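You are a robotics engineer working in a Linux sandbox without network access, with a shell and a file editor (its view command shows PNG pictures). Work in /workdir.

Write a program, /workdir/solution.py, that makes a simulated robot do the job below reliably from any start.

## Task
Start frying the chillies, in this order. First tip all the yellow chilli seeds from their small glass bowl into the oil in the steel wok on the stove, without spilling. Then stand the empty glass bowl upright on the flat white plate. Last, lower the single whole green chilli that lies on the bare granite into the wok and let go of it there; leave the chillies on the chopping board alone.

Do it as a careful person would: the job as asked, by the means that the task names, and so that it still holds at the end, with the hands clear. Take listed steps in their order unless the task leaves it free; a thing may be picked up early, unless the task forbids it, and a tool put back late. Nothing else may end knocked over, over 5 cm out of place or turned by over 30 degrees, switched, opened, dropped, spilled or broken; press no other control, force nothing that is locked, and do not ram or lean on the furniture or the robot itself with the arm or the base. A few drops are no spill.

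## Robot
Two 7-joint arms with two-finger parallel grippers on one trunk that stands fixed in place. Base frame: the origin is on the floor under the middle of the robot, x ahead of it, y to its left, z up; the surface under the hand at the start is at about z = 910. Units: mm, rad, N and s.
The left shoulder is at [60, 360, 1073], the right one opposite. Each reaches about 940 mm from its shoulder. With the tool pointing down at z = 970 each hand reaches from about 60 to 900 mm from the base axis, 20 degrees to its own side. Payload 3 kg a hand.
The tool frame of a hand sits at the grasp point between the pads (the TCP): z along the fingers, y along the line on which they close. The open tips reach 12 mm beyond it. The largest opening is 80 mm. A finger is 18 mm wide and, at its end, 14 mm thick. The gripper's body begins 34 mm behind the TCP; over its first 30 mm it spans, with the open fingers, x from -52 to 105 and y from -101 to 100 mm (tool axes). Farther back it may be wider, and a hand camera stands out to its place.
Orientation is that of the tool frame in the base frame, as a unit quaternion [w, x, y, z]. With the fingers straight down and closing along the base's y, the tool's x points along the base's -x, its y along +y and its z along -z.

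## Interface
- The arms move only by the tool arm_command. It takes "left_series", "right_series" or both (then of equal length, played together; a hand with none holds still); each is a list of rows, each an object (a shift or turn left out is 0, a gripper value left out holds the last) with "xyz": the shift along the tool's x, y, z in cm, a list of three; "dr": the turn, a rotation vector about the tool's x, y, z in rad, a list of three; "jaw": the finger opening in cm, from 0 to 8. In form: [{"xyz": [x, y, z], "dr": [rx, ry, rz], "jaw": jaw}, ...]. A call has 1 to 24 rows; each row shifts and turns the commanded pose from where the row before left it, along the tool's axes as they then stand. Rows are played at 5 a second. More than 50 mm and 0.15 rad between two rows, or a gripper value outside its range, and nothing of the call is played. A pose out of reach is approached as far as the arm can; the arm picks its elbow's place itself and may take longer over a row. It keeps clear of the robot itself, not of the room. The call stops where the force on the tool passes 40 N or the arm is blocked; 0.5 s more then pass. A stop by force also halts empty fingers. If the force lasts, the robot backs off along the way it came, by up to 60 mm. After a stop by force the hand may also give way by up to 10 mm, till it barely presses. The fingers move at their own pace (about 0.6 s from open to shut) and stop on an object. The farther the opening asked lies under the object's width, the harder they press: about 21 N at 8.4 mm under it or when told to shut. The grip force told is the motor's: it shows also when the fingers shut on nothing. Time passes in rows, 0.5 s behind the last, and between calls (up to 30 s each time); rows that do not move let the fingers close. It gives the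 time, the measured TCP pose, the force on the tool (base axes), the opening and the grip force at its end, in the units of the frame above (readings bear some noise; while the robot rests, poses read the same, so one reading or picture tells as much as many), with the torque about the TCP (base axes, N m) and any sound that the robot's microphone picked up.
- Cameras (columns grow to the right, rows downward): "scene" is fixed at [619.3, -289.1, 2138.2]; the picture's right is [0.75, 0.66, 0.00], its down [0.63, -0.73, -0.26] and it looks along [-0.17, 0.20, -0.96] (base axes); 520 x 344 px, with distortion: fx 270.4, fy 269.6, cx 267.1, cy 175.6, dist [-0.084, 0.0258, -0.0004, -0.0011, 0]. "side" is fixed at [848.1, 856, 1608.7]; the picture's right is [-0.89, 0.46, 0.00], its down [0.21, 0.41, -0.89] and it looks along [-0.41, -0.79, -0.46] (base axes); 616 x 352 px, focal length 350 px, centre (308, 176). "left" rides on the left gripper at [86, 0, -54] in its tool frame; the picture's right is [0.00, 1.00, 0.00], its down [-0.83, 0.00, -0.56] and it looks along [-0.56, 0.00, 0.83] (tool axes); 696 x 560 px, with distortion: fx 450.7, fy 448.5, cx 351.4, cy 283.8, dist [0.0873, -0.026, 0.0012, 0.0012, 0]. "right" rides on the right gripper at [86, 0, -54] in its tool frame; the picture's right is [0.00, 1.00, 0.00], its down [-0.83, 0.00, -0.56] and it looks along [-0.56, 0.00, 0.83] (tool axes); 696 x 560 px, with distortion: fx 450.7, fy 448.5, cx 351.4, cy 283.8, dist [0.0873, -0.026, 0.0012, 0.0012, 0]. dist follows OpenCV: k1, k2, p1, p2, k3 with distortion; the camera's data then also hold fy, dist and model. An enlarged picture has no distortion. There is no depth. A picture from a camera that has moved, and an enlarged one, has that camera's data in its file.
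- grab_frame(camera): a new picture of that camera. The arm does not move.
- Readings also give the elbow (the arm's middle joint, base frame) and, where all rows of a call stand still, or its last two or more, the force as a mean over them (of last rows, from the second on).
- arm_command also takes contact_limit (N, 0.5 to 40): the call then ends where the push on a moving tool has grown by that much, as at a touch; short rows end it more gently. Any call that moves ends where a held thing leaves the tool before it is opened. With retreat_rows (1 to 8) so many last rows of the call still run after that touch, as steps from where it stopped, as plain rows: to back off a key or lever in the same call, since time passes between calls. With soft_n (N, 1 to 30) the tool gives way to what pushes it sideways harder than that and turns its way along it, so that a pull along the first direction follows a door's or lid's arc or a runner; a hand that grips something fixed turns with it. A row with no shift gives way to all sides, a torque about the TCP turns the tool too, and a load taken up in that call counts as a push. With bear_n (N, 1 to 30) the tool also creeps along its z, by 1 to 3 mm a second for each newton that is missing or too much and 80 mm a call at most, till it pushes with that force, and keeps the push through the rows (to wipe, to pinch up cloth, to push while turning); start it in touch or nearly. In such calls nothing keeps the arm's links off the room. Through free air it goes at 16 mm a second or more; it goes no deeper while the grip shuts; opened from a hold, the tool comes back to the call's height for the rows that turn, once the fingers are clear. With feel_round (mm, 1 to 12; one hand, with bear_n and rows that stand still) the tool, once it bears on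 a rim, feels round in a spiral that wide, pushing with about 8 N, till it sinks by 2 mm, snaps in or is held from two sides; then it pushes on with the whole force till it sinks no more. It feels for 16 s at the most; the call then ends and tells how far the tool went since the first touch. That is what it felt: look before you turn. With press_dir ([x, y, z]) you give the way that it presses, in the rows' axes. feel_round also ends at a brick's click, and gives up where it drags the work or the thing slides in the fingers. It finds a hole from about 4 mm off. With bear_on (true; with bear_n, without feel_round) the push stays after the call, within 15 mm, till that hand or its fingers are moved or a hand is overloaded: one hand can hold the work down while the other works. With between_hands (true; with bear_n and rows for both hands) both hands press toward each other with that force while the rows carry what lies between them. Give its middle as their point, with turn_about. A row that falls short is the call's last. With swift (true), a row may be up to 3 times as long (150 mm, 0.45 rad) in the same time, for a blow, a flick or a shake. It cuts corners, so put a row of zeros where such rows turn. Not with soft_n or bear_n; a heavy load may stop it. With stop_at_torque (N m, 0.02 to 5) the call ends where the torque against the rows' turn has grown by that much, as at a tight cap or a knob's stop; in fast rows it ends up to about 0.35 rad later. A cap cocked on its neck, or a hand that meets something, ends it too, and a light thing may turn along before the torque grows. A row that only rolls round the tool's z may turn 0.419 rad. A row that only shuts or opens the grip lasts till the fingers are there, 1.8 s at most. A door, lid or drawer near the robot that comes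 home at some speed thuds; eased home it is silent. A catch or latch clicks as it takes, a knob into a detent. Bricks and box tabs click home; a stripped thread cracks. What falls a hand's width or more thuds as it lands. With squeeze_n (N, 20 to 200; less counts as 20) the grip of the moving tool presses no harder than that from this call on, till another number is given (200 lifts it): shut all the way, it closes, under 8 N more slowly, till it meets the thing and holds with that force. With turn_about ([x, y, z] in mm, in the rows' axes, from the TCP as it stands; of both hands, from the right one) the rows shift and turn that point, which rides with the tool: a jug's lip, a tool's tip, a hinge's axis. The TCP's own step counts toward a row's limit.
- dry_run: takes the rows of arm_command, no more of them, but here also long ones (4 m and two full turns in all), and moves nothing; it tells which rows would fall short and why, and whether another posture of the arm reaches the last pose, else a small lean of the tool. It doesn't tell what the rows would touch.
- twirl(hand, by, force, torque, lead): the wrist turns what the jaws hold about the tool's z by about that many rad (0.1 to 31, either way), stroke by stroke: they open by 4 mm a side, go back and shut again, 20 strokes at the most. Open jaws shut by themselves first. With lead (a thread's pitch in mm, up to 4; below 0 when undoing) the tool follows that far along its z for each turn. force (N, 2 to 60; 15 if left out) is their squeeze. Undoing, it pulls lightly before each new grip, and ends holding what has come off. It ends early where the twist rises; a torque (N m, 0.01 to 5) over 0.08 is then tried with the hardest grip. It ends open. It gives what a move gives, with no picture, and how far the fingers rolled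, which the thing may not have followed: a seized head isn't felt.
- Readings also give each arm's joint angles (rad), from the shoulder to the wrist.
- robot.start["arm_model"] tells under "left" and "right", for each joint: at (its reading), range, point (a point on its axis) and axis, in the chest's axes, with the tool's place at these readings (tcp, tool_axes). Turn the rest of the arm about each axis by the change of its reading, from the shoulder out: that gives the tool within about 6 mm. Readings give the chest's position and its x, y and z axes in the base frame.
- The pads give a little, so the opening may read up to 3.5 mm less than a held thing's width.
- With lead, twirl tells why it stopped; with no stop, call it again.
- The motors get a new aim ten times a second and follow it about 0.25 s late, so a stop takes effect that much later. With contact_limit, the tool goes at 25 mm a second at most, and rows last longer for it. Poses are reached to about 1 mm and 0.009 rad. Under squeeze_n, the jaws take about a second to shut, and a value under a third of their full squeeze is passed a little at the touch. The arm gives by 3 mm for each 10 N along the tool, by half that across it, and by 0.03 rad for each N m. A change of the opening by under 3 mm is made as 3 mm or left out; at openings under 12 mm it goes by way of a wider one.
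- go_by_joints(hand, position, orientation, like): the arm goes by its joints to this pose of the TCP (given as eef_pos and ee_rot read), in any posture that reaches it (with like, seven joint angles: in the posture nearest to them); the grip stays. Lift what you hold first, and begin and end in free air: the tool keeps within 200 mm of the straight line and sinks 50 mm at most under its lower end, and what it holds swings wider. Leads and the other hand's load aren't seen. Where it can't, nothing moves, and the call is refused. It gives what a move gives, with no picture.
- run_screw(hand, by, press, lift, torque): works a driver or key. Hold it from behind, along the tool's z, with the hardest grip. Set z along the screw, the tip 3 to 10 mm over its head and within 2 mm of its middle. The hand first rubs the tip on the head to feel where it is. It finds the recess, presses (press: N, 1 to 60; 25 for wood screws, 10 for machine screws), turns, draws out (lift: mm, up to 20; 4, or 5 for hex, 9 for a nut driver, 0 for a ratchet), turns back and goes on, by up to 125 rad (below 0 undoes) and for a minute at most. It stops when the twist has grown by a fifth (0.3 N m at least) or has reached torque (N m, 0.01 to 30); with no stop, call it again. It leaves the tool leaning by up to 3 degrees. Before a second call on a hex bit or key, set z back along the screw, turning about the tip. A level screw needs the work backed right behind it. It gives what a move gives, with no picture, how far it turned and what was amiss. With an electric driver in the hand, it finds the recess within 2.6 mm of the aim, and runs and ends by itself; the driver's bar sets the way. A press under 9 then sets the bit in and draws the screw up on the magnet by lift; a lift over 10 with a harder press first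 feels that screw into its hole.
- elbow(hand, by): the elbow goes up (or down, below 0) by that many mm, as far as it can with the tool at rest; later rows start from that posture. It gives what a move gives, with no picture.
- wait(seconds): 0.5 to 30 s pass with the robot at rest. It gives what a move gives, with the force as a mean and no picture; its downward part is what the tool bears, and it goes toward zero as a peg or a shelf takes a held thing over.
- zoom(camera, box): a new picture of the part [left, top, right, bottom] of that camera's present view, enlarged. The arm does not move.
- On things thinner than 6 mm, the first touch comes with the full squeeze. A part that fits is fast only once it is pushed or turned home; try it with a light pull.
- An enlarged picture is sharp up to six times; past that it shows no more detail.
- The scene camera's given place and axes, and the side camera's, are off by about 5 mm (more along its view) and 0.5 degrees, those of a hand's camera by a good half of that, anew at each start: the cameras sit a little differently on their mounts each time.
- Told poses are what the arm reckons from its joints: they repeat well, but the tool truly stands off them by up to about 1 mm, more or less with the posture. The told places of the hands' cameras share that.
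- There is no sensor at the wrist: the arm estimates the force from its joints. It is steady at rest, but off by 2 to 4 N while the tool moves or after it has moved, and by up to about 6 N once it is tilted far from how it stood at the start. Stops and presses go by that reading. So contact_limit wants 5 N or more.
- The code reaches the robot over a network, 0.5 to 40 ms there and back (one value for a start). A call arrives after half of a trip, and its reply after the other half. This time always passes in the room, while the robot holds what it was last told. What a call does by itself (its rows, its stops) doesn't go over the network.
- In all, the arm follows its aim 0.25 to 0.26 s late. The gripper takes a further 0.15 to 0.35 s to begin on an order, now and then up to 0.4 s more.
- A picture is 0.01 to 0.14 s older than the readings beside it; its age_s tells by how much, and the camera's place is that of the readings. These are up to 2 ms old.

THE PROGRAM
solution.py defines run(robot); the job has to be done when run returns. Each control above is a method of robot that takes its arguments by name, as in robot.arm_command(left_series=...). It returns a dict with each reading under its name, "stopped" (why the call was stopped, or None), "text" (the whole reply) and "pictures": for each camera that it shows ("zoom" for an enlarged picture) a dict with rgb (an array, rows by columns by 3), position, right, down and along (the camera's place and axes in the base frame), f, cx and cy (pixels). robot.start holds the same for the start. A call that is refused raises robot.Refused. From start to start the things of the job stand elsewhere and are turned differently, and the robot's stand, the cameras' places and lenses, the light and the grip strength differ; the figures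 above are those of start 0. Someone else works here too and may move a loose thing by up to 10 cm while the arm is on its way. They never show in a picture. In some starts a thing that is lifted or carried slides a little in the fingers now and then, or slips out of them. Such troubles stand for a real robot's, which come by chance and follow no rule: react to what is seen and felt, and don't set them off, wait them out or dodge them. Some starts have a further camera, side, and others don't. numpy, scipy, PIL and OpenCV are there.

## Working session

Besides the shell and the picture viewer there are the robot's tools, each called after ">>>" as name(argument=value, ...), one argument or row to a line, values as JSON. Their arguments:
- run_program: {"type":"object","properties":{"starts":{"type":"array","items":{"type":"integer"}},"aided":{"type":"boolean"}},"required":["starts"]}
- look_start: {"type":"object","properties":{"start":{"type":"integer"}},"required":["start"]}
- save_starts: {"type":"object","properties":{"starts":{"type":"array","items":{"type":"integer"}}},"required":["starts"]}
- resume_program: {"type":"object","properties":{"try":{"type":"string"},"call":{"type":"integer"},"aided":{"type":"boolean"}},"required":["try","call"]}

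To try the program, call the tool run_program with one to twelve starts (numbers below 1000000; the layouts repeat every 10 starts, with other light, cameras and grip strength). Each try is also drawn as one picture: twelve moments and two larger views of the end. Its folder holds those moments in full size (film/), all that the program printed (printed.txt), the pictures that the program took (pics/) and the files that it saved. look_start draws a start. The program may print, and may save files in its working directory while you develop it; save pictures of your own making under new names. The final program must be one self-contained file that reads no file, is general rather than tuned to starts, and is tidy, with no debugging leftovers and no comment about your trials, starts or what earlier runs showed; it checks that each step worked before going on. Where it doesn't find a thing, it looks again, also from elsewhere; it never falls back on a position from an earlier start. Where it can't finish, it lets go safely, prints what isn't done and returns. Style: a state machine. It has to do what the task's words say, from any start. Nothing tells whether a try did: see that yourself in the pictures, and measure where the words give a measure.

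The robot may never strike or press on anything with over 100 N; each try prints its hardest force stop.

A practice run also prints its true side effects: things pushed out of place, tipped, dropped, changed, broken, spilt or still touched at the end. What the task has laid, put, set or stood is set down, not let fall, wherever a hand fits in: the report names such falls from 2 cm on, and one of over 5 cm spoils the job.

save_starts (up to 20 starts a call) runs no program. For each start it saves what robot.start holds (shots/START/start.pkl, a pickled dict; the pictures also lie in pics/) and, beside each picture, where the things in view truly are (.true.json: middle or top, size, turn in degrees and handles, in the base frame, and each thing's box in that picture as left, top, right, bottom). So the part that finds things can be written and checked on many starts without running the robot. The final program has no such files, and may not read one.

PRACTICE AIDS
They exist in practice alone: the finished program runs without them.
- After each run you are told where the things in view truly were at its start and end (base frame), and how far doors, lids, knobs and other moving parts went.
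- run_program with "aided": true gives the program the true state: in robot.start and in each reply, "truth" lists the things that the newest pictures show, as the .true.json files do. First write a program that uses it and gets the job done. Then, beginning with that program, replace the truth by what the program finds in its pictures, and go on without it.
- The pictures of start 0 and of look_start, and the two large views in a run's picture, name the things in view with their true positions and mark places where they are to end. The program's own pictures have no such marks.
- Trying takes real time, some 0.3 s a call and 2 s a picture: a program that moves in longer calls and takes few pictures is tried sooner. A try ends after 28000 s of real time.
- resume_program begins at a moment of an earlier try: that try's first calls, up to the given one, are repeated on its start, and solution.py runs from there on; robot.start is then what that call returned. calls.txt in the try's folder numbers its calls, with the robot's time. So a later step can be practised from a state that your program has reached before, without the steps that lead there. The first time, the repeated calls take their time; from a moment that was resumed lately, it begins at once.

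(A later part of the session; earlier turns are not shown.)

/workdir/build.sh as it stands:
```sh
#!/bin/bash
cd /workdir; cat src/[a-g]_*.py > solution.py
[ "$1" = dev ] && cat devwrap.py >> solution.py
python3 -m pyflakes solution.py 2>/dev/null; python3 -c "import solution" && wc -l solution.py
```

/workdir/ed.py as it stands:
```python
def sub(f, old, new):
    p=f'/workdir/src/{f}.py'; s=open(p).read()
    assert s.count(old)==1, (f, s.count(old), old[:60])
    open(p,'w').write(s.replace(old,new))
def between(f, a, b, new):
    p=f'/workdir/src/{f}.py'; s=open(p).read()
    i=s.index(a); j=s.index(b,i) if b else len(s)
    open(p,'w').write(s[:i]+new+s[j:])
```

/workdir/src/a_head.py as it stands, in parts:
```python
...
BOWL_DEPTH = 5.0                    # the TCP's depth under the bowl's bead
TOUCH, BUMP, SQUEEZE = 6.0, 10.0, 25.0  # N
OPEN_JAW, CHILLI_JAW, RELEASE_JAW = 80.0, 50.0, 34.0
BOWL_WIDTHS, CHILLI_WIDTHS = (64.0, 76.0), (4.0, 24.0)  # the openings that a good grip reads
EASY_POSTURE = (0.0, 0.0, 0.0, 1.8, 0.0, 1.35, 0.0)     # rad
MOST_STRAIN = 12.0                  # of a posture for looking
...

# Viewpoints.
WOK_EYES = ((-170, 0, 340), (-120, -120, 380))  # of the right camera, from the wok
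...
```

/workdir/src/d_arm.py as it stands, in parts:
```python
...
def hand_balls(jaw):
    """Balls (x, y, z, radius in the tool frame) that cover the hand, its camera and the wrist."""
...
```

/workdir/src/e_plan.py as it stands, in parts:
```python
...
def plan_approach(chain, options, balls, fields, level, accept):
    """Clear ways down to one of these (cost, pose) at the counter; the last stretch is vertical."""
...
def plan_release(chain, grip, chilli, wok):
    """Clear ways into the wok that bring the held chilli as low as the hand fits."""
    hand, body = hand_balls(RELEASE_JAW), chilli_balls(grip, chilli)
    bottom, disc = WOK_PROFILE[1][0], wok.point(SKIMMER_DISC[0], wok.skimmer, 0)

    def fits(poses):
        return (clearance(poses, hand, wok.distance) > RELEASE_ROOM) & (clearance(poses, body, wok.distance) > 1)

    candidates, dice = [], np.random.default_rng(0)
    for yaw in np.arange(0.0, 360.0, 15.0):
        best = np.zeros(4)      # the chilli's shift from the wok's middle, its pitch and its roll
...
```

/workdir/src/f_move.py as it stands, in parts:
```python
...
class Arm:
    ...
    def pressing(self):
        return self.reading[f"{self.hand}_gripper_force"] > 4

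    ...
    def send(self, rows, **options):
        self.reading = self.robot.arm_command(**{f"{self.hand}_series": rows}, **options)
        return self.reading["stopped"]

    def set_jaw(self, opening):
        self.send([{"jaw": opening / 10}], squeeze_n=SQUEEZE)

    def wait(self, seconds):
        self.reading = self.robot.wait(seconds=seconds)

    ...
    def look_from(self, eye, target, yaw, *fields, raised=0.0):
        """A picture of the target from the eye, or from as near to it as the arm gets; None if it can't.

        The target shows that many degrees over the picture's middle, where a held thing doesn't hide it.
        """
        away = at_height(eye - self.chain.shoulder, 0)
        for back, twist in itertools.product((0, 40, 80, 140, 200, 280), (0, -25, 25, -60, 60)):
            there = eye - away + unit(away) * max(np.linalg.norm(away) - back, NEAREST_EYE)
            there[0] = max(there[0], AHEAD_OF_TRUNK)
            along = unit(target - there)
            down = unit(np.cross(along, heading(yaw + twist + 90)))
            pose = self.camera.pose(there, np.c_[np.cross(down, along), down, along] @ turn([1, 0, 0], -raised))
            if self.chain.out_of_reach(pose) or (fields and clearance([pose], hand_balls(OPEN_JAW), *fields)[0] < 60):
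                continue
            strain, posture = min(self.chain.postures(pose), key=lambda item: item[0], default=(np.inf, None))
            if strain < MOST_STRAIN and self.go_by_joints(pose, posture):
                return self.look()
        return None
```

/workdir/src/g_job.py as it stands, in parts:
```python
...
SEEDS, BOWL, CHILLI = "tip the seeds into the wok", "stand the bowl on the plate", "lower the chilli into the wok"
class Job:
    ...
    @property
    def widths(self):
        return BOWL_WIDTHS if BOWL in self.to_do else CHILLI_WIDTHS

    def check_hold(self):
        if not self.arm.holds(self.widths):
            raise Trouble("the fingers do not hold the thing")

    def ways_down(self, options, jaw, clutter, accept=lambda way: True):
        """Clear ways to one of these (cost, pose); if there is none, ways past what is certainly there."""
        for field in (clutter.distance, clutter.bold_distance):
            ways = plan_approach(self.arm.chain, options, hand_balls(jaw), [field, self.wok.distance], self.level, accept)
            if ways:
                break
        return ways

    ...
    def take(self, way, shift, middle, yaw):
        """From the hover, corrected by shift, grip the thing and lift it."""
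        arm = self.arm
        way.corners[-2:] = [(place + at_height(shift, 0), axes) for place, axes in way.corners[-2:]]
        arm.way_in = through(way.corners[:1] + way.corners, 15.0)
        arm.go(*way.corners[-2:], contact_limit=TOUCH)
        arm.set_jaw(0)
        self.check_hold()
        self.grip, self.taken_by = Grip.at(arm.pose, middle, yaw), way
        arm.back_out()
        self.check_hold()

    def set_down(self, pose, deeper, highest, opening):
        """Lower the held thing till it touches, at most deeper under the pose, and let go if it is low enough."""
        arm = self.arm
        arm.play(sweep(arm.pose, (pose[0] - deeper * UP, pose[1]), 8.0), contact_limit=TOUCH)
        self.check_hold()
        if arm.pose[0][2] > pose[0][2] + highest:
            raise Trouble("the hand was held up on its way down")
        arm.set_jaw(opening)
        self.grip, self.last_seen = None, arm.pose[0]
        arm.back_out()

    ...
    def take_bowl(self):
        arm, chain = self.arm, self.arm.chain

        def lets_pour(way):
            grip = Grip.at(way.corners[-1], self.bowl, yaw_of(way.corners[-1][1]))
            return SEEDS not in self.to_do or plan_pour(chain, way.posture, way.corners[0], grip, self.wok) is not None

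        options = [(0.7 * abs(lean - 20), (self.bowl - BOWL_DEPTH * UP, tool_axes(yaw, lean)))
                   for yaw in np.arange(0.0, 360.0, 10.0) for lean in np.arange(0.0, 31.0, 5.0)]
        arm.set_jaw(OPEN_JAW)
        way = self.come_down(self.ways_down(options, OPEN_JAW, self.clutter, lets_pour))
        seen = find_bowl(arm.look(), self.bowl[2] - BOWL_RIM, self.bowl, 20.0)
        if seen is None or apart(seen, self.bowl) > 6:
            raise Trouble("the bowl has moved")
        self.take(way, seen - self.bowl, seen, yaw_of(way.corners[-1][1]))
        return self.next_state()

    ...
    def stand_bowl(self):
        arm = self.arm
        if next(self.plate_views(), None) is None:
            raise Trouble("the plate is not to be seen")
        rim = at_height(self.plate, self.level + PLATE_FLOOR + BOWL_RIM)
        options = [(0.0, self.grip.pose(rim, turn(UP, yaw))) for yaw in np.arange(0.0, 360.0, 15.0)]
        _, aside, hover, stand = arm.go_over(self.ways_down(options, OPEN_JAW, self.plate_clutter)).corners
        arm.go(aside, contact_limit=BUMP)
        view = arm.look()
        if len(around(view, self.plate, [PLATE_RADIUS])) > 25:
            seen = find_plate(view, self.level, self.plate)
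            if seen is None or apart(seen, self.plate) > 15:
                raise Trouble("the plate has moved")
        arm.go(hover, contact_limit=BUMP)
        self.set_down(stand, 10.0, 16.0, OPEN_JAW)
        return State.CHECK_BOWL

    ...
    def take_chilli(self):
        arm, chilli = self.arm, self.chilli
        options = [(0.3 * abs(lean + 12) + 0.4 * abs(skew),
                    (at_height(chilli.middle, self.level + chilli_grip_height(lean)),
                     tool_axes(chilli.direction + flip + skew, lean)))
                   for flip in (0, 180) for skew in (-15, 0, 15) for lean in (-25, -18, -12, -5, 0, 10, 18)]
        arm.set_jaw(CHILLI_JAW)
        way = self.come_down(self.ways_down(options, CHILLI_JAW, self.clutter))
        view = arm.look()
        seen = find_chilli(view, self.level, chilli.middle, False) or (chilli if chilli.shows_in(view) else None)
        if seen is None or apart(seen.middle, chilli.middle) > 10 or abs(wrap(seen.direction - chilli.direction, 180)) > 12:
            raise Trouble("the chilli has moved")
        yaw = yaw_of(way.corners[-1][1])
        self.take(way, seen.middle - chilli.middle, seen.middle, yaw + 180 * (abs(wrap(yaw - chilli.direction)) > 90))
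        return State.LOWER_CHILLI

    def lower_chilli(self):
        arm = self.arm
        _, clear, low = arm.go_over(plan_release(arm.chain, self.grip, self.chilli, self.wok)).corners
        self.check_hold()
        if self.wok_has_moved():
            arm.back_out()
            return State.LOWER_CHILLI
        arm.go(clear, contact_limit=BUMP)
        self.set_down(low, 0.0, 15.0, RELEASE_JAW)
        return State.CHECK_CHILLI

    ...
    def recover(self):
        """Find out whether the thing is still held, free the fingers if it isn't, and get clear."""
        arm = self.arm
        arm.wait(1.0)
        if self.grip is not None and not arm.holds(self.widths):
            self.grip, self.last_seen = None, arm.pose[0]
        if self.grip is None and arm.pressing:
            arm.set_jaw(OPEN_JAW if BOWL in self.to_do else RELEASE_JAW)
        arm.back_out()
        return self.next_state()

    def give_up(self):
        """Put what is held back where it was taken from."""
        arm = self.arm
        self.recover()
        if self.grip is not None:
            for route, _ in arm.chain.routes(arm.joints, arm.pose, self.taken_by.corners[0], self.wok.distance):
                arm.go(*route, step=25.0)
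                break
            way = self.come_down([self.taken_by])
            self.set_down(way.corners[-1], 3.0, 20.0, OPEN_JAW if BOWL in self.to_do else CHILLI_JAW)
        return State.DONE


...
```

>>> run_program(
  starts=[11,12,13,14,15,17,18,20],
  aided=true,
)

```text
start 11: the program ran to its end; ended at 243 s after 103 calls; force stops 0; side effects: green chilli broken; picture: runs/010_start11/film.png
truly, at the start (base frame, mm): chilli seed bowl middle [742.0, 58.0, 929.0], turned 90.0 degrees; steel kadai middle [622.0, -210.0, 1076.0], turned -89.0 degrees; serving plate middle [475.0, 362.0, 920.0], turned -158.0 degrees; chilli middle [409.0, 152.0, 920.0], turned 103.0 degrees
truly, at the end (base frame, mm): chilli seed bowl middle [474.0, 362.0, 935.0], turned -141.0 degrees; steel kadai middle [622.0, -210.0, 1076.0], turned -89.0 degrees; serving plate middle [475.0, 362.0, 920.0], turned -158.0 degrees; chilli middle [663.0, -198.0, 1041.0], turned -23.0 degrees; steel skimmer middle [558.0, -266.0, 1103.0], turned -143.0 degrees; igniter button middle [490.0, -157.0, 951.0], slid to -0.0 (shut 0.0, open 6.0); large burner head middle [622.0, -210.0, 1008.0], turned -15.0 degrees; pan support middle [622.0, -210.0, 1012.0], turned -43.0 degrees; front left burner knob middle [472.0, -222.0, 954.0], turned to 0.0 degrees (shut 0.0, open 170.0); back left burner knob middle [472.0, -355.0, 954.0], turned to 0.0 degrees (shut 0.0, open 170.0)
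truly, parts that move: front left burner knob turns from 0 (shut) to 170 (open) degrees: 0 at the start, 0 to 0 on the way, 0 at the end; igniter button slides from 0 (shut) to 6 (open) mm: -0 at the start, -0 to -0 on the way, -0 at the end; back left burner knob turns from 0 (shut) to 170 (open) degrees: 0 at the start, 0 to 0 on the way, 0 at the end; back right burner knob turns from 0 (shut) to 170 (open) degrees: 0 at the start, 0 to 0 on the way, 0 at the end; top drawer unit drawer slides from 0 (shut) to 475 (open) mm: 0 at the start, 0 to 0 on the way, 0 at the end; second drawer unit drawer slides from 0 (shut) to 475 (open) mm: 0 at the start, 0 to 0 on the way, 0 at the end
All done.

start 12: the program ran to its end; ended at 255 s after 104 calls; force stops 0; side effects: none; picture: runs/010_start12/film.png
truly, at the start (base frame, mm): chilli seed bowl middle [678.0, 162.0, 929.0], turned 43.0 degrees; steel kadai middle [672.0, -210.0, 1076.0], turned -89.0 degrees; serving plate middle [449.0, 485.0, 920.0], turned -22.0 degrees; chilli middle [365.0, 266.0, 920.0], turned -72.0 degrees; steel skimmer middle [608.0, -265.0, 1103.0], turned -142.0 degrees; igniter button middle [540.0, -157.0, 951.0], slid to -0.0 (shut 0.0, open 6.0); pan support middle [672.0, -210.0, 1012.0], turned -43.0 degrees; front left burner knob middle [522.0, -222.0, 954.0], turned to 0.0 degrees (shut 0.0, open 170.0)
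truly, at the end (base frame, mm): chilli seed bowl middle [450.0, 486.0, 935.0], turned -121.0 degrees; steel kadai middle [672.0, -210.0, 1076.0], turned -89.0 degrees; serving plate middle [449.0, 485.0, 920.0], turned -22.0 degrees; chilli middle [651.0, -183.0, 1045.0], turned 140.0 degrees; igniter button middle [540.0, -157.0, 951.0], slid to -0.0 (shut 0.0, open 6.0); steel skimmer middle [607.0, -265.0, 1103.0], turned -142.0 degrees; front left burner knob middle [522.0, -222.0, 954.0], turned to 0.0 degrees (shut 0.0, open 170.0); pan support middle [672.0, -210.0, 1012.0], turned -43.0 degrees
truly, parts that move: igniter button slides from 0 (shut) to 6 (open) mm: -0 at the start, -0 to -0 on the way, -0 at the end; front left burner knob turns from 0 (shut) to 170 (open) degrees: 0 at the start, 0 to 0 on the way, 0 at the end; top drawer unit drawer slides from 0 (shut) to 475 (open) mm: 0 at the start, 0 to 0 on the way, 0 at the end; back left burner knob turns from 0 (shut) to 170 (open) degrees: 0 at the start, 0 to 0 on the way, 0 at the end; back right burner knob turns from 0 (shut) to 170 (open) degrees: 0 at the start, 0 to 0 on the way, 0 at the end; second drawer unit drawer slides from 0 (shut) to 475 (open) mm: 0 at the start, 0 to 0 on the way, 0 at the end
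All done.

start 13: the program ran to its end; ended at 257 s after 103 calls; force stops 0; side effects: none; picture: runs/010_start13/film.png
truly, at the start (base frame, mm): chilli seed bowl middle [801.0, 54.0, 929.0], turned -63.0 degrees; steel kadai middle [622.0, -210.0, 1076.0], turned -89.0 degrees; serving plate middle [366.0, 382.0, 920.0], turned -2.0 degrees; chilli middle [402.0, 198.0, 920.0], turned 63.0 degrees
truly, at the end (base frame, mm): chilli seed bowl middle [367.0, 382.0, 935.0], turned 156.0 degrees; steel kadai middle [622.0, -210.0, 1076.0], turned -89.0 degrees; serving plate middle [366.0, 382.0, 920.0], turned -2.0 degrees; chilli middle [598.0, -171.0, 1046.0], turned 140.0 degrees; steel skimmer middle [557.0, -265.0, 1103.0], turned -142.0 degrees; igniter button middle [490.0, -157.0, 951.0], slid to -0.0 (shut 0.0, open 6.0); front left burner knob middle [472.0, -222.0, 954.0], turned to 0.0 degrees (shut 0.0, open 170.0); pan support middle [622.0, -210.0, 1012.0], turned -43.0 degrees; back left burner knob middle [472.0, -355.0, 954.0], turned to 0.0 degrees (shut 0.0, open 170.0)
truly, parts that move: front left burner knob turns from 0 (shut) to 170 (open) degrees: 0 at the start, 0 to 0 on the way, 0 at the end; igniter button slides from 0 (shut) to 6 (open) mm: -0 at the start, -0 to -0 on the way, -0 at the end; back left burner knob turns from 0 (shut) to 170 (open) degrees: 0 at the start, 0 to 0 on the way, 0 at the end; back right burner knob turns from 0 (shut) to 170 (open) degrees: 0 at the start, 0 to 0 on the way, 0 at the end; top drawer unit drawer slides from 0 (shut) to 475 (open) mm: 0 at the start, 0 to 0 on the way, 0 at the end; second drawer unit drawer slides from 0 (shut) to 475 (open)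 mm: 0 at the start, 0 to 0 on the way, 0 at the end
All done.

start 14: the program ran to its end; ended at 251 s after 103 calls; force stops 0; side effects: none; picture: runs/010_start14/film.png
truly, at the start (base frame, mm): chilli seed bowl middle [518.0, 190.0, 929.0], turned 104.0 degrees; steel kadai middle [622.0, -210.0, 1076.0], turned -89.0 degrees; serving plate middle [349.0, 431.0, 920.0], turned 94.0 degrees; chilli middle [345.0, 62.0, 920.0], turned -7.0 degrees
truly, at the end (base frame, mm): chilli seed bowl middle [349.0, 431.0, 935.0], turned -61.0 degrees; steel kadai middle [622.0, -210.0, 1076.0], turned -89.0 degrees; serving plate middle [349.0, 431.0, 920.0], turned 93.0 degrees; chilli middle [605.0, -178.0, 1045.0], turned 137.0 degrees; steel skimmer middle [558.0, -265.0, 1103.0], turned -142.0 degrees; igniter button middle [490.0, -157.0, 951.0], slid to -0.0 (shut 0.0, open 6.0); front left burner knob middle [472.0, -222.0, 954.0], turned to 0.0 degrees (shut 0.0, open 170.0); pan support middle [622.0, -210.0, 1012.0], turned -43.0 degrees; back left burner knob middle [472.0, -355.0, 954.0], turned to 0.0 degrees (shut 0.0, open 170.0)
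truly, parts that move: front left burner knob turns from 0 (shut) to 170 (open) degrees: 0 at the start, 0 to 0 on the way, 0 at the end; igniter button slides from 0 (shut) to 6 (open) mm: -0 at the start, -0 to -0 on the way, -0 at the end; top drawer unit drawer slides from 0 (shut) to 475 (open) mm: 0 at the start, 0 to 0 on the way, 0 at the end; second drawer unit drawer slides from 0 (shut) to 475 (open) mm: 0 at the start, 0 to 0 on the way, 0 at the end; back left burner knob turns from 0 (shut) to 170 (open) degrees: 0 at the start, 0 to 0 on the way, 0 at the end; back right burner knob turns from 0 (shut) to 170 (open) degrees: 0 at the start, 0 to 0 on the way, 0 at the end
All done.

start 15: the program ran to its end; ended at 250 s after 103 calls; force stops 0; side effects: none; picture: runs/010_start15/film.png
truly, at the start (base frame, mm): chilli seed bowl middle [529.0, 128.0, 929.0], turned -65.0 degrees; steel kadai middle [622.0, -160.0, 1076.0], turned -89.0 degrees; serving plate middle [372.0, 390.0, 920.0], turned 76.0 degrees; chilli middle [303.0, 148.0, 920.0], turned 112.0 degrees; steel skimmer middle [558.0, -215.0, 1103.0], turned -142.0 degrees; large burner head middle [622.0, -160.0, 1008.0], turned -15.0 degrees; pan support middle [622.0, -160.0, 1012.0], turned -43.0 degrees; back left burner knob middle [472.0, -305.0, 954.0], turned to 0.0 degrees (shut 0.0, open 170.0); front left burner knob middle [472.0, -172.0, 954.0], turned to 0.0 degrees (shut 0.0, open 170.0); small burner head middle [617.0, -475.0, 1008.0], turned -40.0 degrees; pan support middle [617.0, -475.0, 1012.0], turned -41.0 degrees; igniter button middle [490.0, -107.0, 951.0], slid to -0.0 (shut 0.0, open 6.0)
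truly, at the end (base frame, mm): chilli seed bowl middle [371.0, 386.0, 935.0], turned 112.0 degrees; steel kadai middle [622.0, -160.0, 1076.0], turned -89.0 degrees; serving plate middle [372.0, 390.0, 920.0], turned 76.0 degrees; chilli middle [647.0, -132.0, 1041.0], turned 9.0 degrees; steel skimmer middle [557.0, -215.0, 1103.0], turned -141.0 degrees; igniter button middle [490.0, -107.0, 951.0], slid to -0.0 (shut 0.0, open 6.0); large burner head middle [622.0, -160.0, 1008.0], turned -15.0 degrees; pan support middle [622.0, -160.0, 1012.0], turned -43.0 degrees; front left burner knob middle [472.0, -172.0, 954.0], turned to 0.0 degrees (shut 0.0, open 170.0); back left burner knob middle [472.0, -305.0, 954.0], turned to 0.0 degrees (shut 0.0, open 170.0)
truly, parts that move: back left burner knob turns from 0 (shut) to 170 (open) degrees: 0 at the start, 0 to 0 on the way, 0 at the end; front left burner knob turns from 0 (shut) to 170 (open) degrees: 0 at the start, 0 to 0 on the way, 0 at the end; igniter button slides from 0 (shut) to 6 (open) mm: -0 at the start, -0 to -0 on the way, -0 at the end; top drawer unit drawer slides from 0 (shut) to 475 (open) mm: 0 at the start, 0 to 0 on the way, 0 at the end; back right burner knob turns from 0 (shut) to 170 (open) degrees: 0 at the start, 0 to 0 on the way, 0 at the end; second drawer unit drawer slides from 0 (shut) to 475 (open) mm: 0 at the start, 0 to 0 on the way, 0 at the end
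All done.

start 17: the program ran to its end; ended at 246 s after 103 calls; force stops 0; side effects: none; picture: runs/010_start17/film.png
truly, at the start (base frame, mm): chilli seed bowl middle [629.0, 88.0, 929.0], turned -49.0 degrees; steel kadai middle [622.0, -210.0, 1076.0], turned -89.0 degrees; serving plate middle [378.0, 446.0, 920.0], turned 103.0 degrees; chilli middle [290.0, 158.0, 920.0], turned 75.0 degrees; steel skimmer middle [558.0, -265.0, 1103.0], turned -142.0 degrees; pan support middle [622.0, -210.0, 1012.0], turned -43.0 degrees
truly, at the end (base frame, mm): chilli seed bowl middle [378.0, 446.0, 935.0], turned -104.0 degrees; steel kadai middle [622.0, -210.0, 1076.0], turned -89.0 degrees; serving plate middle [378.0, 446.0, 920.0], turned 103.0 degrees; chilli middle [664.0, -194.0, 1040.0], turned -31.0 degrees; steel skimmer middle [558.0, -266.0, 1103.0], turned -143.0 degrees; igniter button middle [490.0, -157.0, 951.0], slid to -0.0 (shut 0.0, open 6.0); pan support middle [622.0, -210.0, 1012.0], turned -43.0 degrees; front left burner knob middle [472.0, -222.0, 954.0], turned to 0.0 degrees (shut 0.0, open 170.0); back left burner knob middle [472.0, -355.0, 954.0], turned to 0.0 degrees (shut 0.0, open 170.0)
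truly, parts that move: front left burner knob turns from 0 (shut) to 170 (open) degrees: 0 at the start, 0 to 0 on the way, 0 at the end; igniter button slides from 0 (shut) to 6 (open) mm: -0 at the start, -0 to -0 on the way, -0 at the end; back left burner knob turns from 0 (shut) to 170 (open) degrees: 0 at the start, 0 to 0 on the way, 0 at the end; top drawer unit drawer slides from 0 (shut) to 475 (open) mm: 0 at the start, 0 to 0 on the way, 0 at the end; back right burner knob turns from 0 (shut) to 170 (open) degrees: 0 at the start, 0 to 0 on the way, 0 at the end; second drawer unit drawer slides from 0 (shut) to 475 (open) mm: 0 at the start, 0 to 0 on the way, 0 at the end
All done.

start 18: the program ran to its end; ended at 242 s after 103 calls; force stops 0; side effects: green chilli broken; picture: runs/010_start18/film.png
truly, at the start (base frame, mm): chilli seed bowl middle [626.0, 64.0, 929.0], turned -139.0 degrees; steel kadai middle [672.0, -160.0, 1076.0], turned -89.0 degrees; serving plate middle [494.0, 396.0, 920.0], turned -139.0 degrees; chilli middle [486.0, 137.0, 920.0], turned 139.0 degrees
truly, at the end (base frame, mm): chilli seed bowl middle [494.0, 396.0, 935.0], turned 11.0 degrees; steel kadai middle [672.0, -160.0, 1076.0], turned -89.0 degrees; serving plate middle [494.0, 396.0, 920.0], turned -139.0 degrees; chilli middle [706.0, -151.0, 1040.0], turned -15.0 degrees; steel skimmer middle [608.0, -216.0, 1103.0], turned -143.0 degrees; igniter button middle [540.0, -107.0, 951.0], slid to -0.0 (shut 0.0, open 6.0); front left burner knob middle [522.0, -172.0, 954.0], turned to 0.0 degrees (shut 0.0, open 170.0); large burner head middle [672.0, -160.0, 1008.0], turned -15.0 degrees; pan support middle [672.0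, -160.0, 1012.0], turned -43.0 degrees; back left burner knob middle [522.0, -305.0, 954.0], turned to 0.0 degrees (shut 0.0, open 170.0)
truly, parts that move: front left burner knob turns from 0 (shut) to 170 (open) degrees: 0 at the start, 0 to 0 on the way, 0 at the end; igniter button slides from 0 (shut) to 6 (open) mm: -0 at the start, -0 to -0 on the way, -0 at the end; back left burner knob turns from 0 (shut) to 170 (open) degrees: 0 at the start, 0 to 0 on the way, 0 at the end; top drawer unit drawer slides from 0 (shut) to 475 (open) mm: 0 at the start, 0 to 0 on the way, 0 at the end; back right burner knob turns from 0 (shut) to 170 (open) degrees: 0 at the start, 0 to 0 on the way, 0 at the end; second drawer unit drawer slides from 0 (shut) to 475 (open) mm: 0 at the start, 0 to 0 on the way, 0 at the end
All done.

start 20: the program ran to its end; ended at 253 s after 103 calls; force stops 0; side effects: none; picture: runs/010_start20/film.png
truly, at the start (base frame, mm): chilli seed bowl middle [531.0, 147.0, 929.0], turned -127.0 degrees; steel kadai middle [622.0, -210.0, 1076.0], turned -89.0 degrees; serving plate middle [427.0, 370.0, 920.0], turned 91.0 degrees; chilli middle [391.0, 106.0, 920.0], turned -5.0 degrees; steel skimmer middle [558.0, -265.0, 1103.0], turned -142.0 degrees
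truly, at the end (base frame, mm): chilli seed bowl middle [427.0, 370.0, 935.0], turned 52.0 degrees; steel kadai middle [622.0, -210.0, 1076.0], turned -89.0 degrees; serving plate middle [427.0, 370.0, 920.0], turned 91.0 degrees; chilli middle [602.0, -176.0, 1045.0], turned 135.0 degrees; steel skimmer middle [558.0, -265.0, 1103.0], turned -142.0 degrees; igniter button middle [490.0, -157.0, 951.0], slid to -0.0 (shut 0.0, open 6.0); pan support middle [622.0, -210.0, 1012.0], turned -43.0 degrees; front left burner knob middle [472.0, -222.0, 954.0], turned to 0.0 degrees (shut 0.0, open 170.0); back left burner knob middle [472.0, -355.0, 954.0], turned to 0.0 degrees (shut 0.0, open 170.0)
truly, parts that move: front left burner knob turns from 0 (shut) to 170 (open) degrees: 0 at the start, 0 to 0 on the way, 0 at the end; igniter button slides from 0 (shut) to 6 (open) mm: -0 at the start, -0 to -0 on the way, -0 at the end; top drawer unit drawer slides from 0 (shut) to 475 (open) mm: 0 at the start, 0 to 0 on the way, 0 at the end; back left burner knob turns from 0 (shut) to 170 (open) degrees: 0 at the start, 0 to 0 on the way, 0 at the end; back right burner knob turns from 0 (shut) to 170 (open) degrees: 0 at the start, 0 to 0 on the way, 0 at the end; second drawer unit drawer slides from 0 (shut) to 475 (open) mm: 0 at the start, 0 to 0 on the way, 0 at the end
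All done.
```

```bash
cd /workdir && cat > t3.py <<'E'
import re,glob,sys
for f in sorted(glob.glob(sys.argv[1]+'/log.txt')):
    o=[]
    for l in open(f):
        if ('take_chilli/take' in l or 'lower_chilli' in l) and 'w=' in l and 'None' not in l:
            w=re.search(r'w=(\S+)',l).group(1); p=re.search(r'p=\[[^,]*,[^,]*, ([\d.]+)',l).group(1); F=re.search(r'F=\[[^,]*,[^,]*, ([-\d.]+)',l).group(1)
            if 'set_jaw' in l and 'take' in l: o.append(f'GRIP {w} z{p} F{F}')
            elif 'lower_chilli/set_down {' in l: o.append(f"DOWN {w} z{p} F{F} {'STOP' if 'STOP' in l else ''}")
            elif float(w.split('/')[1])>4: o.append(w)
    print(f[5:16],' '.join(o))
E
python3 t3.py 'runs/0[01][089]_*'; grep -h "take_chilli/take\|lower_chilli" runs/010_start11/log.txt | grep -v PIC | cut -c1-200; cat runs/010_start11/printed.txt; ls runs/010_start11 | grep -v pkl
```

```text
008_start1/ GRIP 14.1/22.8 z924.9 F1.9 14.0/22.7 14.0/22.5 14.0/22.7 14.0/22.5 14.1/22.7 DOWN 14.1/23.2 z1054.2 F1.7 STOP
008_start2/ 
008_start3/ 
008_start6/ 
008_start7/ 
008_start9/ 
009_start10 GRIP 14.3/18.5 z925.6 F-0.2 14.3/18.9 14.3/18.6 14.3/18.6 14.3/18.7 14.3/18.7 DOWN 13.9/20.5 z1054.8 F-0.1 
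009_start2/ GRIP 11.0/21.5 z926.1 F-0.4 11.0/21.9 11.0/21.5 11.0/21.6 11.0/21.7 10.6/21.0 DOWN 10.6/20.2 z1070.0 F-0.3 STOP
009_start3/ GRIP 13.6/20.9 z926.3 F-0.7 13.6/20.5 13.6/21.1 13.6/20.6 13.6/20.7 13.6/20.4 DOWN 13.6/20.8 z1056.0 F-0.3 
009_start6/ GRIP 13.1/26.9 z924.2 F1.0 12.9/26.7 12.9/27.1 12.9/27.4 12.8/26.7 12.6/27.4 DOWN 12.6/27.6 z1056.0 F1.0 STOP
009_start7/ GRIP 10.8/23.8 z926.2 F1.6 10.8/24.0 10.8/24.0 10.8/23.5 10.8/24.4 10.8/23.6 DOWN 10.8/24.1 z1053.1 F0.4 STOP
009_start9/ GRIP 14.1/19.7 z925.3 F2.1 13.7/20.8 13.7/20.6 13.7/20.9 13.7/20.7 13.7/20.6 DOWN 13.7/20.6 z1054.1 F2.5 
010_start11 GRIP 14.5/22.2 z926.5 F0.0 14.3/22.6 14.3/22.6 14.3/22.9 9.4/32.1 9.4/32.5 DOWN 9.4/31.6 z1055.0 F2.5 
010_start12 GRIP 13.1/20.7 z926.0 F0.7 13.1/21.2 13.1/21.3 13.1/20.7 10.7/19.6 10.7/19.8 DOWN 10.7/19.7 z1062.7 F-1.7 STOP
010_start13 GRIP 13.3/21.2 z926.0 F0.3 13.3/21.2 13.3/21.4 13.3/21.0 10.2/20.8 10.2/20.8 DOWN 10.0/20.5 z1057.2 F1.8 
010_start14 GRIP 13.8/19.6 z924.1 F1.5 13.8/19.6 13.8/19.4 13.8/19.0 13.8/20.0 13.8/20.0 DOWN 13.8/19.5 z1056.4 F1.3 
010_start15 GRIP 13.9/20.7 z926.2 F1.3 13.9/20.5 13.9/20.4 13.9/19.6 10.8/21.9 10.8/22.2 DOWN 10.8/21.8 z1055.3 F2.4 STOP
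010_start17 GRIP 14.3/24.8 z925.2 F-0.6 14.3/25.1 14.3/25.0 14.3/24.9 14.3/24.9 14.0/25.2 DOWN 14.0/25.1 z1053.3 F0.6 
010_start18 GRIP 13.2/20.4 z925.9 F0.0 9.7/30.1 9.7/30.1 9.7/29.5 9.7/30.2 9.5/29.9 DOWN 8.9/28.4 z1053.0 F1.7 
010_start20 GRIP 13.9/22.1 z925.5 F0.7 13.7/22.3 13.7/21.7 13.7/21.7 13.7/21.6 13.7/22.1 DOWN 13.7/22.0 z1057.4 F-0.6 
90 t=205.4 take_chilli/take/go/move {'left_series': 3, 'contact_limit': 6.0} p=[407.8, 156.0, 926.5] F=[-1.7, 1.8, 0.3] w=49.0/0.0 q=[0.52, -0.11, 0.06, 2.59, -0.19, 0.82, -0.64]  
91 t=207.5 take_chilli/take/set_jaw {'left_series': 1, 'squeeze_n': 25.0} p=[407.8, 156.0, 926.5] F=[-1.9, 1.7, 0.0] w=14.5/22.2 q=[0.52, -0.11, 0.06, 2.59, -0.19, 0.82, -0.64]  
92 t=212.5 take_chilli/take/back_out/move {'left_series': 22} p=[406.0, 154.7, 1225.4] F=[-1.3, 2.5, -1.8] w=14.3/22.6 q=[0.52, -0.39, 0.07, 2.06, -0.12, 1.63, -0.77]  
93 t=213.2 take_chilli/take/back_out/move {'left_series': 1} p=[407.6, 154.9, 1240.0] F=[-1.3, 0.5, -0.8] w=14.3/22.6 q=[0.52, -0.39, 0.08, 2.02, -0.12, 1.66, -0.77]  
94 t=216.3 lower_chilli/go_over {'left_series': 2} p=[407.0, 155.1, 1310.4] F=[0.7, 2.3, -2.3] w=14.3/22.9 q=[0.51, -0.34, 0.08, 1.79, -0.13, 1.84, -0.79]  
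95 t=219.4 lower_chilli/go_over/go_by_joints {'hand': 'left', 'like': [0.81, -0.21, -0.01, 1.94, -0.15, 1.18, -2.57]} p=[454.8, -8.2, 1240.2] F=[-1.9, 1.5, -0.6] w=9.4/32.1 q=[0.78, -0.21, 0.01, 1.94,
96 t=None lower_chilli/go_over {'left_series': 2} p=None F=None w=None/None q=[]  
98 t=231.1 lower_chilli/go/move {'left_series': 10, 'contact_limit': 10.0} p=[641.3, -184.1, 1144.3] F=[-1.1, 1.1, -0.6] w=9.4/32.5 q=[0.77, 0.76, 0.03, 0.82, -0.16, 1.33, -2.6]  
99 t=235.5 lower_chilli/set_down {'left_series': 13, 'contact_limit': 6.0} p=[667.4, -207.4, 1055.0] F=[0.0, 1.3, 2.5] w=9.4/31.6 q=[0.77, 0.99, 0.04, 0.65, -0.16, 1.27, -2.6]  
100 t=236.6 lower_chilli/set_down/set_jaw {'left_series': 1, 'squeeze_n': 25.0} p=[668.6, -207.8, 1052.8] F=[-2.7, 1.2, 0.3] w=34.5/0.2 q=[0.76, 1.0, 0.04, 0.64, -0.16, 1.27, -2.6]  
101 t=241.6 lower_chilli/set_down/back_out/move {'left_series': 22} p=[493.5, -46.2, 1218.6] F=[-0.6, 2.0, -1.2] w=34.5/0.1 q=[0.78, -0.05, 0.01, 1.81, -0.15, 1.14, -2.56]  
102 t=242.9 lower_chilli/set_down/back_out/move {'left_series': 4} p=[455.2, -8.3, 1240.4] F=[1.8, 3.1, -1.6] w=34.5/0.0 q=[0.78, -0.21, 0.02, 1.94, -0.14, 1.18, -2.57]  
All done.
calls.txt
film
film.png
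log.txt
pics
printed.txt
solution.py
```

```bash
cd /workdir && grep -n "squeeze\|jaw" e[1-4].py p[1-4].py devlib.py | head -20; sed -n 88,93p runs/010_start11/calls.txt | cut -c1-160
cat > solution.py <<'E'
def run(robot):
    def j(v,**k):
        r=robot.arm_command(left_series=[{"jaw":v/10}],**k); a=(r['left_gripper_width'],r['left_gripper_force'])
        r=robot.wait(seconds=1.0); print(v,k,a,(r['left_gripper_width'],r['left_gripper_force']))
    j(24,squeeze_n=200)
    for v in (20,17,14,11,8,5): j(v)
    j(30); j(15); j(30); j(13); j(30); j(11); j(30)
    j(0,squeeze_n=20); j(30); j(10); j(30); j(6); j(30)
    j(0,squeeze_n=200)
E
```

```text
e3.py:9:    r=d.jaw('left',0,squeeze_n=25); d.snap('left','a1')
e3.py:26:    d.jaw('left',80); d.move('left',pl+[0,0,180],toolR(-200)); d.snap('left','z2')
devlib.py:22:    def path(s,h,poses,step=40.,turn=.12,jaw=None,**kw):
devlib.py:30:                if jaw is not None: row['jaw']=jaw/10
devlib.py:39:    def jaw(s,h,w,**kw):
devlib.py:40:        r=s.keep(s.r.arm_command(**{h+'_series':[{'jaw':w/10}]},**kw)); print('jaw',r[h+'_gripper_width'],r[h+'_gripper_force'],r['stopped']); return r
88 202.8 s arm_command
89 202.8 s grab_frame
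90 205.4 s arm_command
91 207.5 s arm_command
92 212.5 s arm_command
93 213.2 s arm_command
```

>>> resume_program(
  try="010_start11",
  call=90,
)

```text
start 11: the program ran to its end; ended at 263 s after 42 calls; force stops 0; side effects: green chilli broken; green chilli is still touched; picture: runs/011_start11/film.png
truly, at the start (base frame, mm): chilli seed bowl middle [742.0, 58.0, 929.0], turned 90.0 degrees; steel kadai middle [622.0, -210.0, 1076.0], turned -89.0 degrees; serving plate middle [475.0, 362.0, 920.0], turned -158.0 degrees; chilli middle [409.0, 152.0, 920.0], turned 103.0 degrees
truly, at the end (base frame, mm): chilli seed bowl middle [474.0, 362.0, 935.0], turned -141.0 degrees; steel kadai middle [622.0, -210.0, 1076.0], turned -89.0 degrees; serving plate middle [475.0, 362.0, 920.0], turned -158.0 degrees; chilli middle [412.0, 154.0, 916.0], turned 108.0 degrees; top drawer unit drawer middle [512.0, 285.0, 779.0], slid to 0.0 (shut 0.0, open 475.0); igniter button middle [490.0, -157.0, 951.0], slid to -0.0 (shut 0.0, open 6.0); second drawer unit drawer middle [512.0, 285.0, 635.0], slid to 0.0 (shut 0.0, open 475.0); fried fish piece middle [702.0, 353.0, 927.0], turned 112.0 degrees; fried fish piece middle [734.0, 312.0, 925.0], turned -19.0 degrees; salt pot middle [775.0, 165.0, 941.0], turned -82.0 degrees; salt pot lid middle [775.0, 165.0, 984.0], turned -90.0 degrees; fried fish piece middle [691.0, 395.0, 928.0], turned -179.0 degrees; front left burner knob middle [472.0, -222.0, 954.0], turned to 0.0 degrees (shut 0.0, open 170.0); fried fish piece middle [737.0, 359.0, 925.0], turned -83.0 degrees; steel plate middle [745.0, 375.0, 920.0], turned -90.0 degrees; fried fish piece middle [735.0, 404.0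, 927.0], turned 15.0 degrees
truly, parts that move: front left burner knob turns from 0 (shut) to 170 (open) degrees: 0 at the start, 0 to 0 on the way, 0 at the end; igniter button slides from 0 (shut) to 6 (open) mm: -0 at the start, -0 to -0 on the way, -0 at the end; back left burner knob turns from 0 (shut) to 170 (open) degrees: 0 at the start, 0 to 0 on the way, 0 at the end; back right burner knob turns from 0 (shut) to 170 (open) degrees: 0 at the start, 0 to 0 on the way, 0 at the end; top drawer unit drawer slides from 0 (shut) to 475 (open) mm: 0 at the start, 0 to 0 on the way, 0 at the end; second drawer unit drawer slides from 0 (shut) to 475 (open) mm: 0 at the start, 0 to 0 on the way, 0 at the end
24 {'squeeze_n': 200} (23.9, 0.1) (23.9, 0.0)
20 {} (20.0, 0.0) (20.0, 0.0)
17 {} (17.0, 0.1) (17.0, 0.1)
14 {} (15.6, 5.5) (15.6, 5.5)
11 {} (14.5, 17.7) (14.5, 17.4)
8 {} (12.9, 19.9) (12.9, 20.2)
5 {} (12.4, 33.5) (12.4, 33.1)
30 {} (30.4, 0.0) (30.4, 0.0)
15 {} (15.4, 0.0) (15.4, 0.2)
30 {} (30.4, 0.0) (30.4, 0.1)
13 {} (12.4, 32.9) (12.2, 33.4)
30 {} (30.1, 0.0) (30.1, 0.1)
11 {} (13.3, 9.5) (13.3, 9.9)
30 {} (30.4, 0.1) (30.4, 0.0)
0 {'squeeze_n': 20} (11.0, 17.7) (11.0, 18.6)
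30 {} (30.1, 0.0) (30.1, 0.1)
10 {} (11.5, 8.8) (11.3, 8.6)
30 {} (30.4, 0.1) (30.4, 0.0)
6 {} (10.8, 18.1) (10.8, 18.6)
30 {} (29.9, 0.0) (29.9, 0.0)
0 {'squeeze_n': 200} (9.7, 32.9) (9.4, 33.4)
```

```bash
cd /workdir && cat > solution.py <<'E'
def run(robot):
    def j(v,**k):
        r=robot.arm_command(left_series=[{"jaw":v/10}],**k); return (v,r['left_gripper_width'],r['left_gripper_force'])
    j(30,squeeze_n=200)
    o=[]
    for v in (10,10,9,9,9,8,8,10,11,12,12,13,13,13,14,14,13,12,11,10,9,9,8,8,9,10):
        o.append(j(v)); j(40)
    print(o)
E
```

```text
(no output)
```

>>> resume_program(
  try="010_start11",
  call=90,
)

```text
start 11: the program ran to its end; ended at 271 s after 53 calls; force stops 0; side effects: none; picture: runs/012_start11/film.png
truly, at the start (base frame, mm): chilli seed bowl middle [742.0, 58.0, 929.0], turned 90.0 degrees; steel kadai middle [622.0, -210.0, 1076.0], turned -89.0 degrees; serving plate middle [475.0, 362.0, 920.0], turned -158.0 degrees; chilli middle [409.0, 152.0, 920.0], turned 103.0 degrees
truly, at the end (base frame, mm): chilli seed bowl middle [474.0, 362.0, 935.0], turned -141.0 degrees; steel kadai middle [622.0, -210.0, 1076.0], turned -89.0 degrees; serving plate middle [475.0, 362.0, 920.0], turned -158.0 degrees; chilli middle [412.0, 152.0, 916.0], turned 108.0 degrees; top drawer unit drawer middle [512.0, 285.0, 779.0], slid to 0.0 (shut 0.0, open 475.0); igniter button middle [490.0, -157.0, 951.0], slid to -0.0 (shut 0.0, open 6.0); second drawer unit drawer middle [512.0, 285.0, 635.0], slid to 0.0 (shut 0.0, open 475.0); fried fish piece middle [702.0, 353.0, 927.0], turned 112.0 degrees; fried fish piece middle [734.0, 312.0, 925.0], turned -19.0 degrees; salt pot middle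 [775.0, 165.0, 941.0], turned -82.0 degrees; salt pot lid middle [775.0, 165.0, 984.0], turned -90.0 degrees; fried fish piece middle [691.0, 395.0, 928.0], turned -179.0 degrees; front left burner knob middle [472.0, -222.0, 954.0], turned to 0.0 degrees (shut 0.0, open 170.0); fried fish piece middle [737.0, 359.0, 925.0], turned -83.0 degrees; steel plate middle [745.0, 375.0, 920.0], turned -90.0 degrees; fried fish piece middle [735.0, 404.0, 927.0], turned 15.0 degrees
truly, parts that move: top drawer unit drawer slides from 0 (shut) to 475 (open) mm: 0 at the start, 0 to 0 on the way, 0 at the end; igniter button slides from 0 (shut) to 6 (open) mm: -0 at the start, -0 to -0 on the way, -0 at the end; second drawer unit drawer slides from 0 (shut) to 475 (open) mm: 0 at the start, 0 to 0 on the way, 0 at the end; front left burner knob turns from 0 (shut) to 170 (open) degrees: 0 at the start, 0 to 0 on the way, 0 at the end
[(10, 14.5, 17.4), (10, 14.5, 18.0), (9, 14.0, 23.3), (9, 14.0, 24.6), (9, 14.0, 19.8), (8, 14.0, 20.0), (8, 12.7, 33.1), (10, 13.3, 14.5), (11, 13.3, 11.3), (12, 13.6, 7.9), (12, 13.8, 7.3), (13, 14.0, 4.8), (13, 14.3, 4.1), (13, 13.6, 12.6), (14, 14.3, 0.2), (14, 14.3, 0.1), (13, 13.3, 0.1), (12, 11.5, 7.4), (11, 9.9, 30.1), (10, 11.0, 4.4), (9, 10.3, 12.9), (9, 10.8, 7.2), (8, 10.3, 16.0), (8, 10.3, 14.5), (9, 10.8, 7.3), (10, 11.0, 5.1)]
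```

```bash
cd /workdir && cat > solution.py <<'E'
def run(robot):
    def j(v,**k):
        r=robot.arm_command(left_series=[{"jaw":v/10}],**k); w,f=r['left_gripper_width'],r['left_gripper_force']; return f'{w:.0f}/{f:.0f}'
    j(30,squeeze_n=20); o=[]
    for i in range(24): o.append(j(8)); j(40)
    print('cap20 far 8:',*o)
    j(30,squeeze_n=200); o=[]
    for i in range(24): j(18); j(14); j(11); o.append(j(8)); j(40)
    print('plain steps 8:',*o); o=[]
    for i in range(24): j(18); o.append(j(8)); j(40)
    print('plain 18->8:',*o)
E
```

```text
(no output)
```

>>> resume_program(
  try="010_start11",
  call=90,
)

```text
start 11: the program ran to its end; ended at 499 s after 242 calls; force stops 0; side effects: none; picture: runs/013_start11/film.png
truly, at the start (base frame, mm): chilli seed bowl middle [742.0, 58.0, 929.0], turned 90.0 degrees; steel kadai middle [622.0, -210.0, 1076.0], turned -89.0 degrees; serving plate middle [475.0, 362.0, 920.0], turned -158.0 degrees; chilli middle [409.0, 152.0, 920.0], turned 103.0 degrees
truly, at the end (base frame, mm): chilli seed bowl middle [474.0, 362.0, 935.0], turned -141.0 degrees; steel kadai middle [622.0, -210.0, 1076.0], turned -89.0 degrees; serving plate middle [475.0, 362.0, 920.0], turned -158.0 degrees; chilli middle [412.0, 154.0, 916.0], turned 108.0 degrees; top drawer unit drawer middle [512.0, 285.0, 779.0], slid to 0.0 (shut 0.0, open 475.0); igniter button middle [490.0, -157.0, 951.0], slid to -0.0 (shut 0.0, open 6.0); second drawer unit drawer middle [512.0, 285.0, 635.0], slid to 0.0 (shut 0.0, open 475.0); fried fish piece middle [702.0, 353.0, 927.0], turned 112.0 degrees; fried fish piece middle [734.0, 312.0, 925.0], turned -19.0 degrees; salt pot middle [775.0, 165.0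, 941.0], turned -82.0 degrees; salt pot lid middle [775.0, 165.0, 984.0], turned -90.0 degrees; fried fish piece middle [691.0, 395.0, 928.0], turned -179.0 degrees; front left burner knob middle [472.0, -222.0, 954.0], turned to 0.0 degrees (shut 0.0, open 170.0); fried fish piece middle [737.0, 359.0, 925.0], turned -83.0 degrees; steel plate middle [745.0, 375.0, 920.0], turned -90.0 degrees; fried fish piece middle [735.0, 404.0, 927.0], turned 15.0 degrees
truly, parts that move: top drawer unit drawer slides from 0 (shut) to 475 (open) mm: 0 at the start, 0 to 0 on the way, 0 at the end; igniter button slides from 0 (shut) to 6 (open) mm: -0 at the start, -0 to -0 on the way, -0 at the end; second drawer unit drawer slides from 0 (shut) to 475 (open) mm: 0 at the start, 0 to 0 on the way, 0 at the end; front left burner knob turns from 0 (shut) to 170 (open) degrees: 0 at the start, 0 to 0 on the way, 0 at the end
cap20 far 8: 14/19 15/19 15/19 14/19 14/20 15/19 15/20 15/19 15/20 15/19 15/19 15/19 15/19 15/19 15/19 15/20 15/19 15/19 15/19 15/19 15/19 15/19 15/19 15/19
plain steps 8: 13/20 12/20 11/14 10/15 11/11 10/10 11/11 11/12 10/11 10/12 10/12 10/13 10/13 10/13 10/13 10/12 10/13 10/13 10/13 10/12 10/11 10/16 10/12 10/12
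plain 18->8: 10/14 10/17 10/16 10/15 10/16 10/15 10/16 10/16 10/16 10/16 10/15 10/16 10/16 10/16 10/16 10/15 10/16 10/16 10/16 10/16 10/16 10/16 10/16 10/16
```

```bash
cd /workdir && python3 - <<'E'
from ed import *
between('a_head','TOUCH, BUMP, SQUEEZE','EASY_POSTURE','''TOUCH, BUMP = 6.0, 10.0             # N
''')
sub('a_head','''# Viewpoints.''','''# Grips: the openings before, while and after holding, the squeeze (N), and the openings that a good grip reads.
# The chilli bruises, so the jaws are never sent shut on it.
Jaws = collections.namedtuple("Jaws", "open shut release squeeze widths")
BOWL_JAWS = Jaws(80.0, 0.0, 80.0, 25.0, (64.0, 76.0))
CHILLI_JAWS = Jaws(50.0, 7.0, 34.0, 20.0, (7.5, 24.0))

# Viewpoints.''')
sub('f_move','''    def set_jaw(self, opening):
        self.send([{"jaw": opening / 10}], squeeze_n=SQUEEZE)''','''    def set_jaw(self, opening, **options):
        self.send([{"jaw": opening / 10}], **options)''')
sub('f_move','_gripper_force"] > 4','_gripper_force"] > 1.5')
sub('f_move','hand_balls(OPEN_JAW)','hand_balls(BOWL_JAWS.open)')
sub('e_plan','hand_balls(RELEASE_JAW)','hand_balls(CHILLI_JAWS.release)')
sub('g_job','''    def widths(self):
        return BOWL_WIDTHS if BOWL in self.to_do else CHILLI_WIDTHS''','''    def jaws(self):
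        """The grip for the thing whose turn it is."""
        return BOWL_JAWS if BOWL in self.to_do else CHILLI_JAWS''')
p='src/g_job.py'; s=open(p).read()
s=s.replace('self.widths','self.jaws.widths').replace('def ways_down(self, options, jaw, clutter,','def ways_down(self, options, clutter,')
s=s.replace('''        for field in (clutter.distance, clutter.bold_distance):
            ways = plan_approach(self.arm.chain, options, hand_balls(jaw), [field''','''        hand = hand_balls(self.jaws.open)
        for field in (clutter.distance, clutter.bold_distance):
            ways = plan_approach(self.arm.chain, options, hand, [field''')
s=s.replace('options, OPEN_JAW, ','options, ').replace('options, CHILLI_JAW, ','options, ')
s=s.replace('arm.set_jaw(0)','arm.set_jaw(self.jaws.shut, squeeze_n=self.jaws.squeeze)')
s=s.replace('def set_down(self, pose, deeper, highest, opening):','def set_down(self, pose, deeper, highest):').replace('arm.set_jaw(opening)','arm.set_jaw(self.jaws.release)')
s=s.replace('arm.set_jaw(OPEN_JAW if BOWL in self.to_do else RELEASE_JAW)','arm.set_jaw(self.jaws.release)')
s=s.replace('arm.set_jaw(OPEN_JAW)','arm.set_jaw(BOWL_JAWS.open)').replace('arm.set_jaw(CHILLI_JAW)','arm.set_jaw(CHILLI_JAWS.open)')
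s=s.replace(', OPEN_JAW if BOWL in self.to_do else CHILLI_JAW)',')').replace('16.0, OPEN_JAW)','16.0)').replace('15.0, RELEASE_JAW)','15.0)')
open(p,'w').write(s)
E
grep -n "_JAW\b\|SQUEEZE\|_WIDTHS" src/*.py; ./build.sh dev
```

```text
1411 solution.py
```

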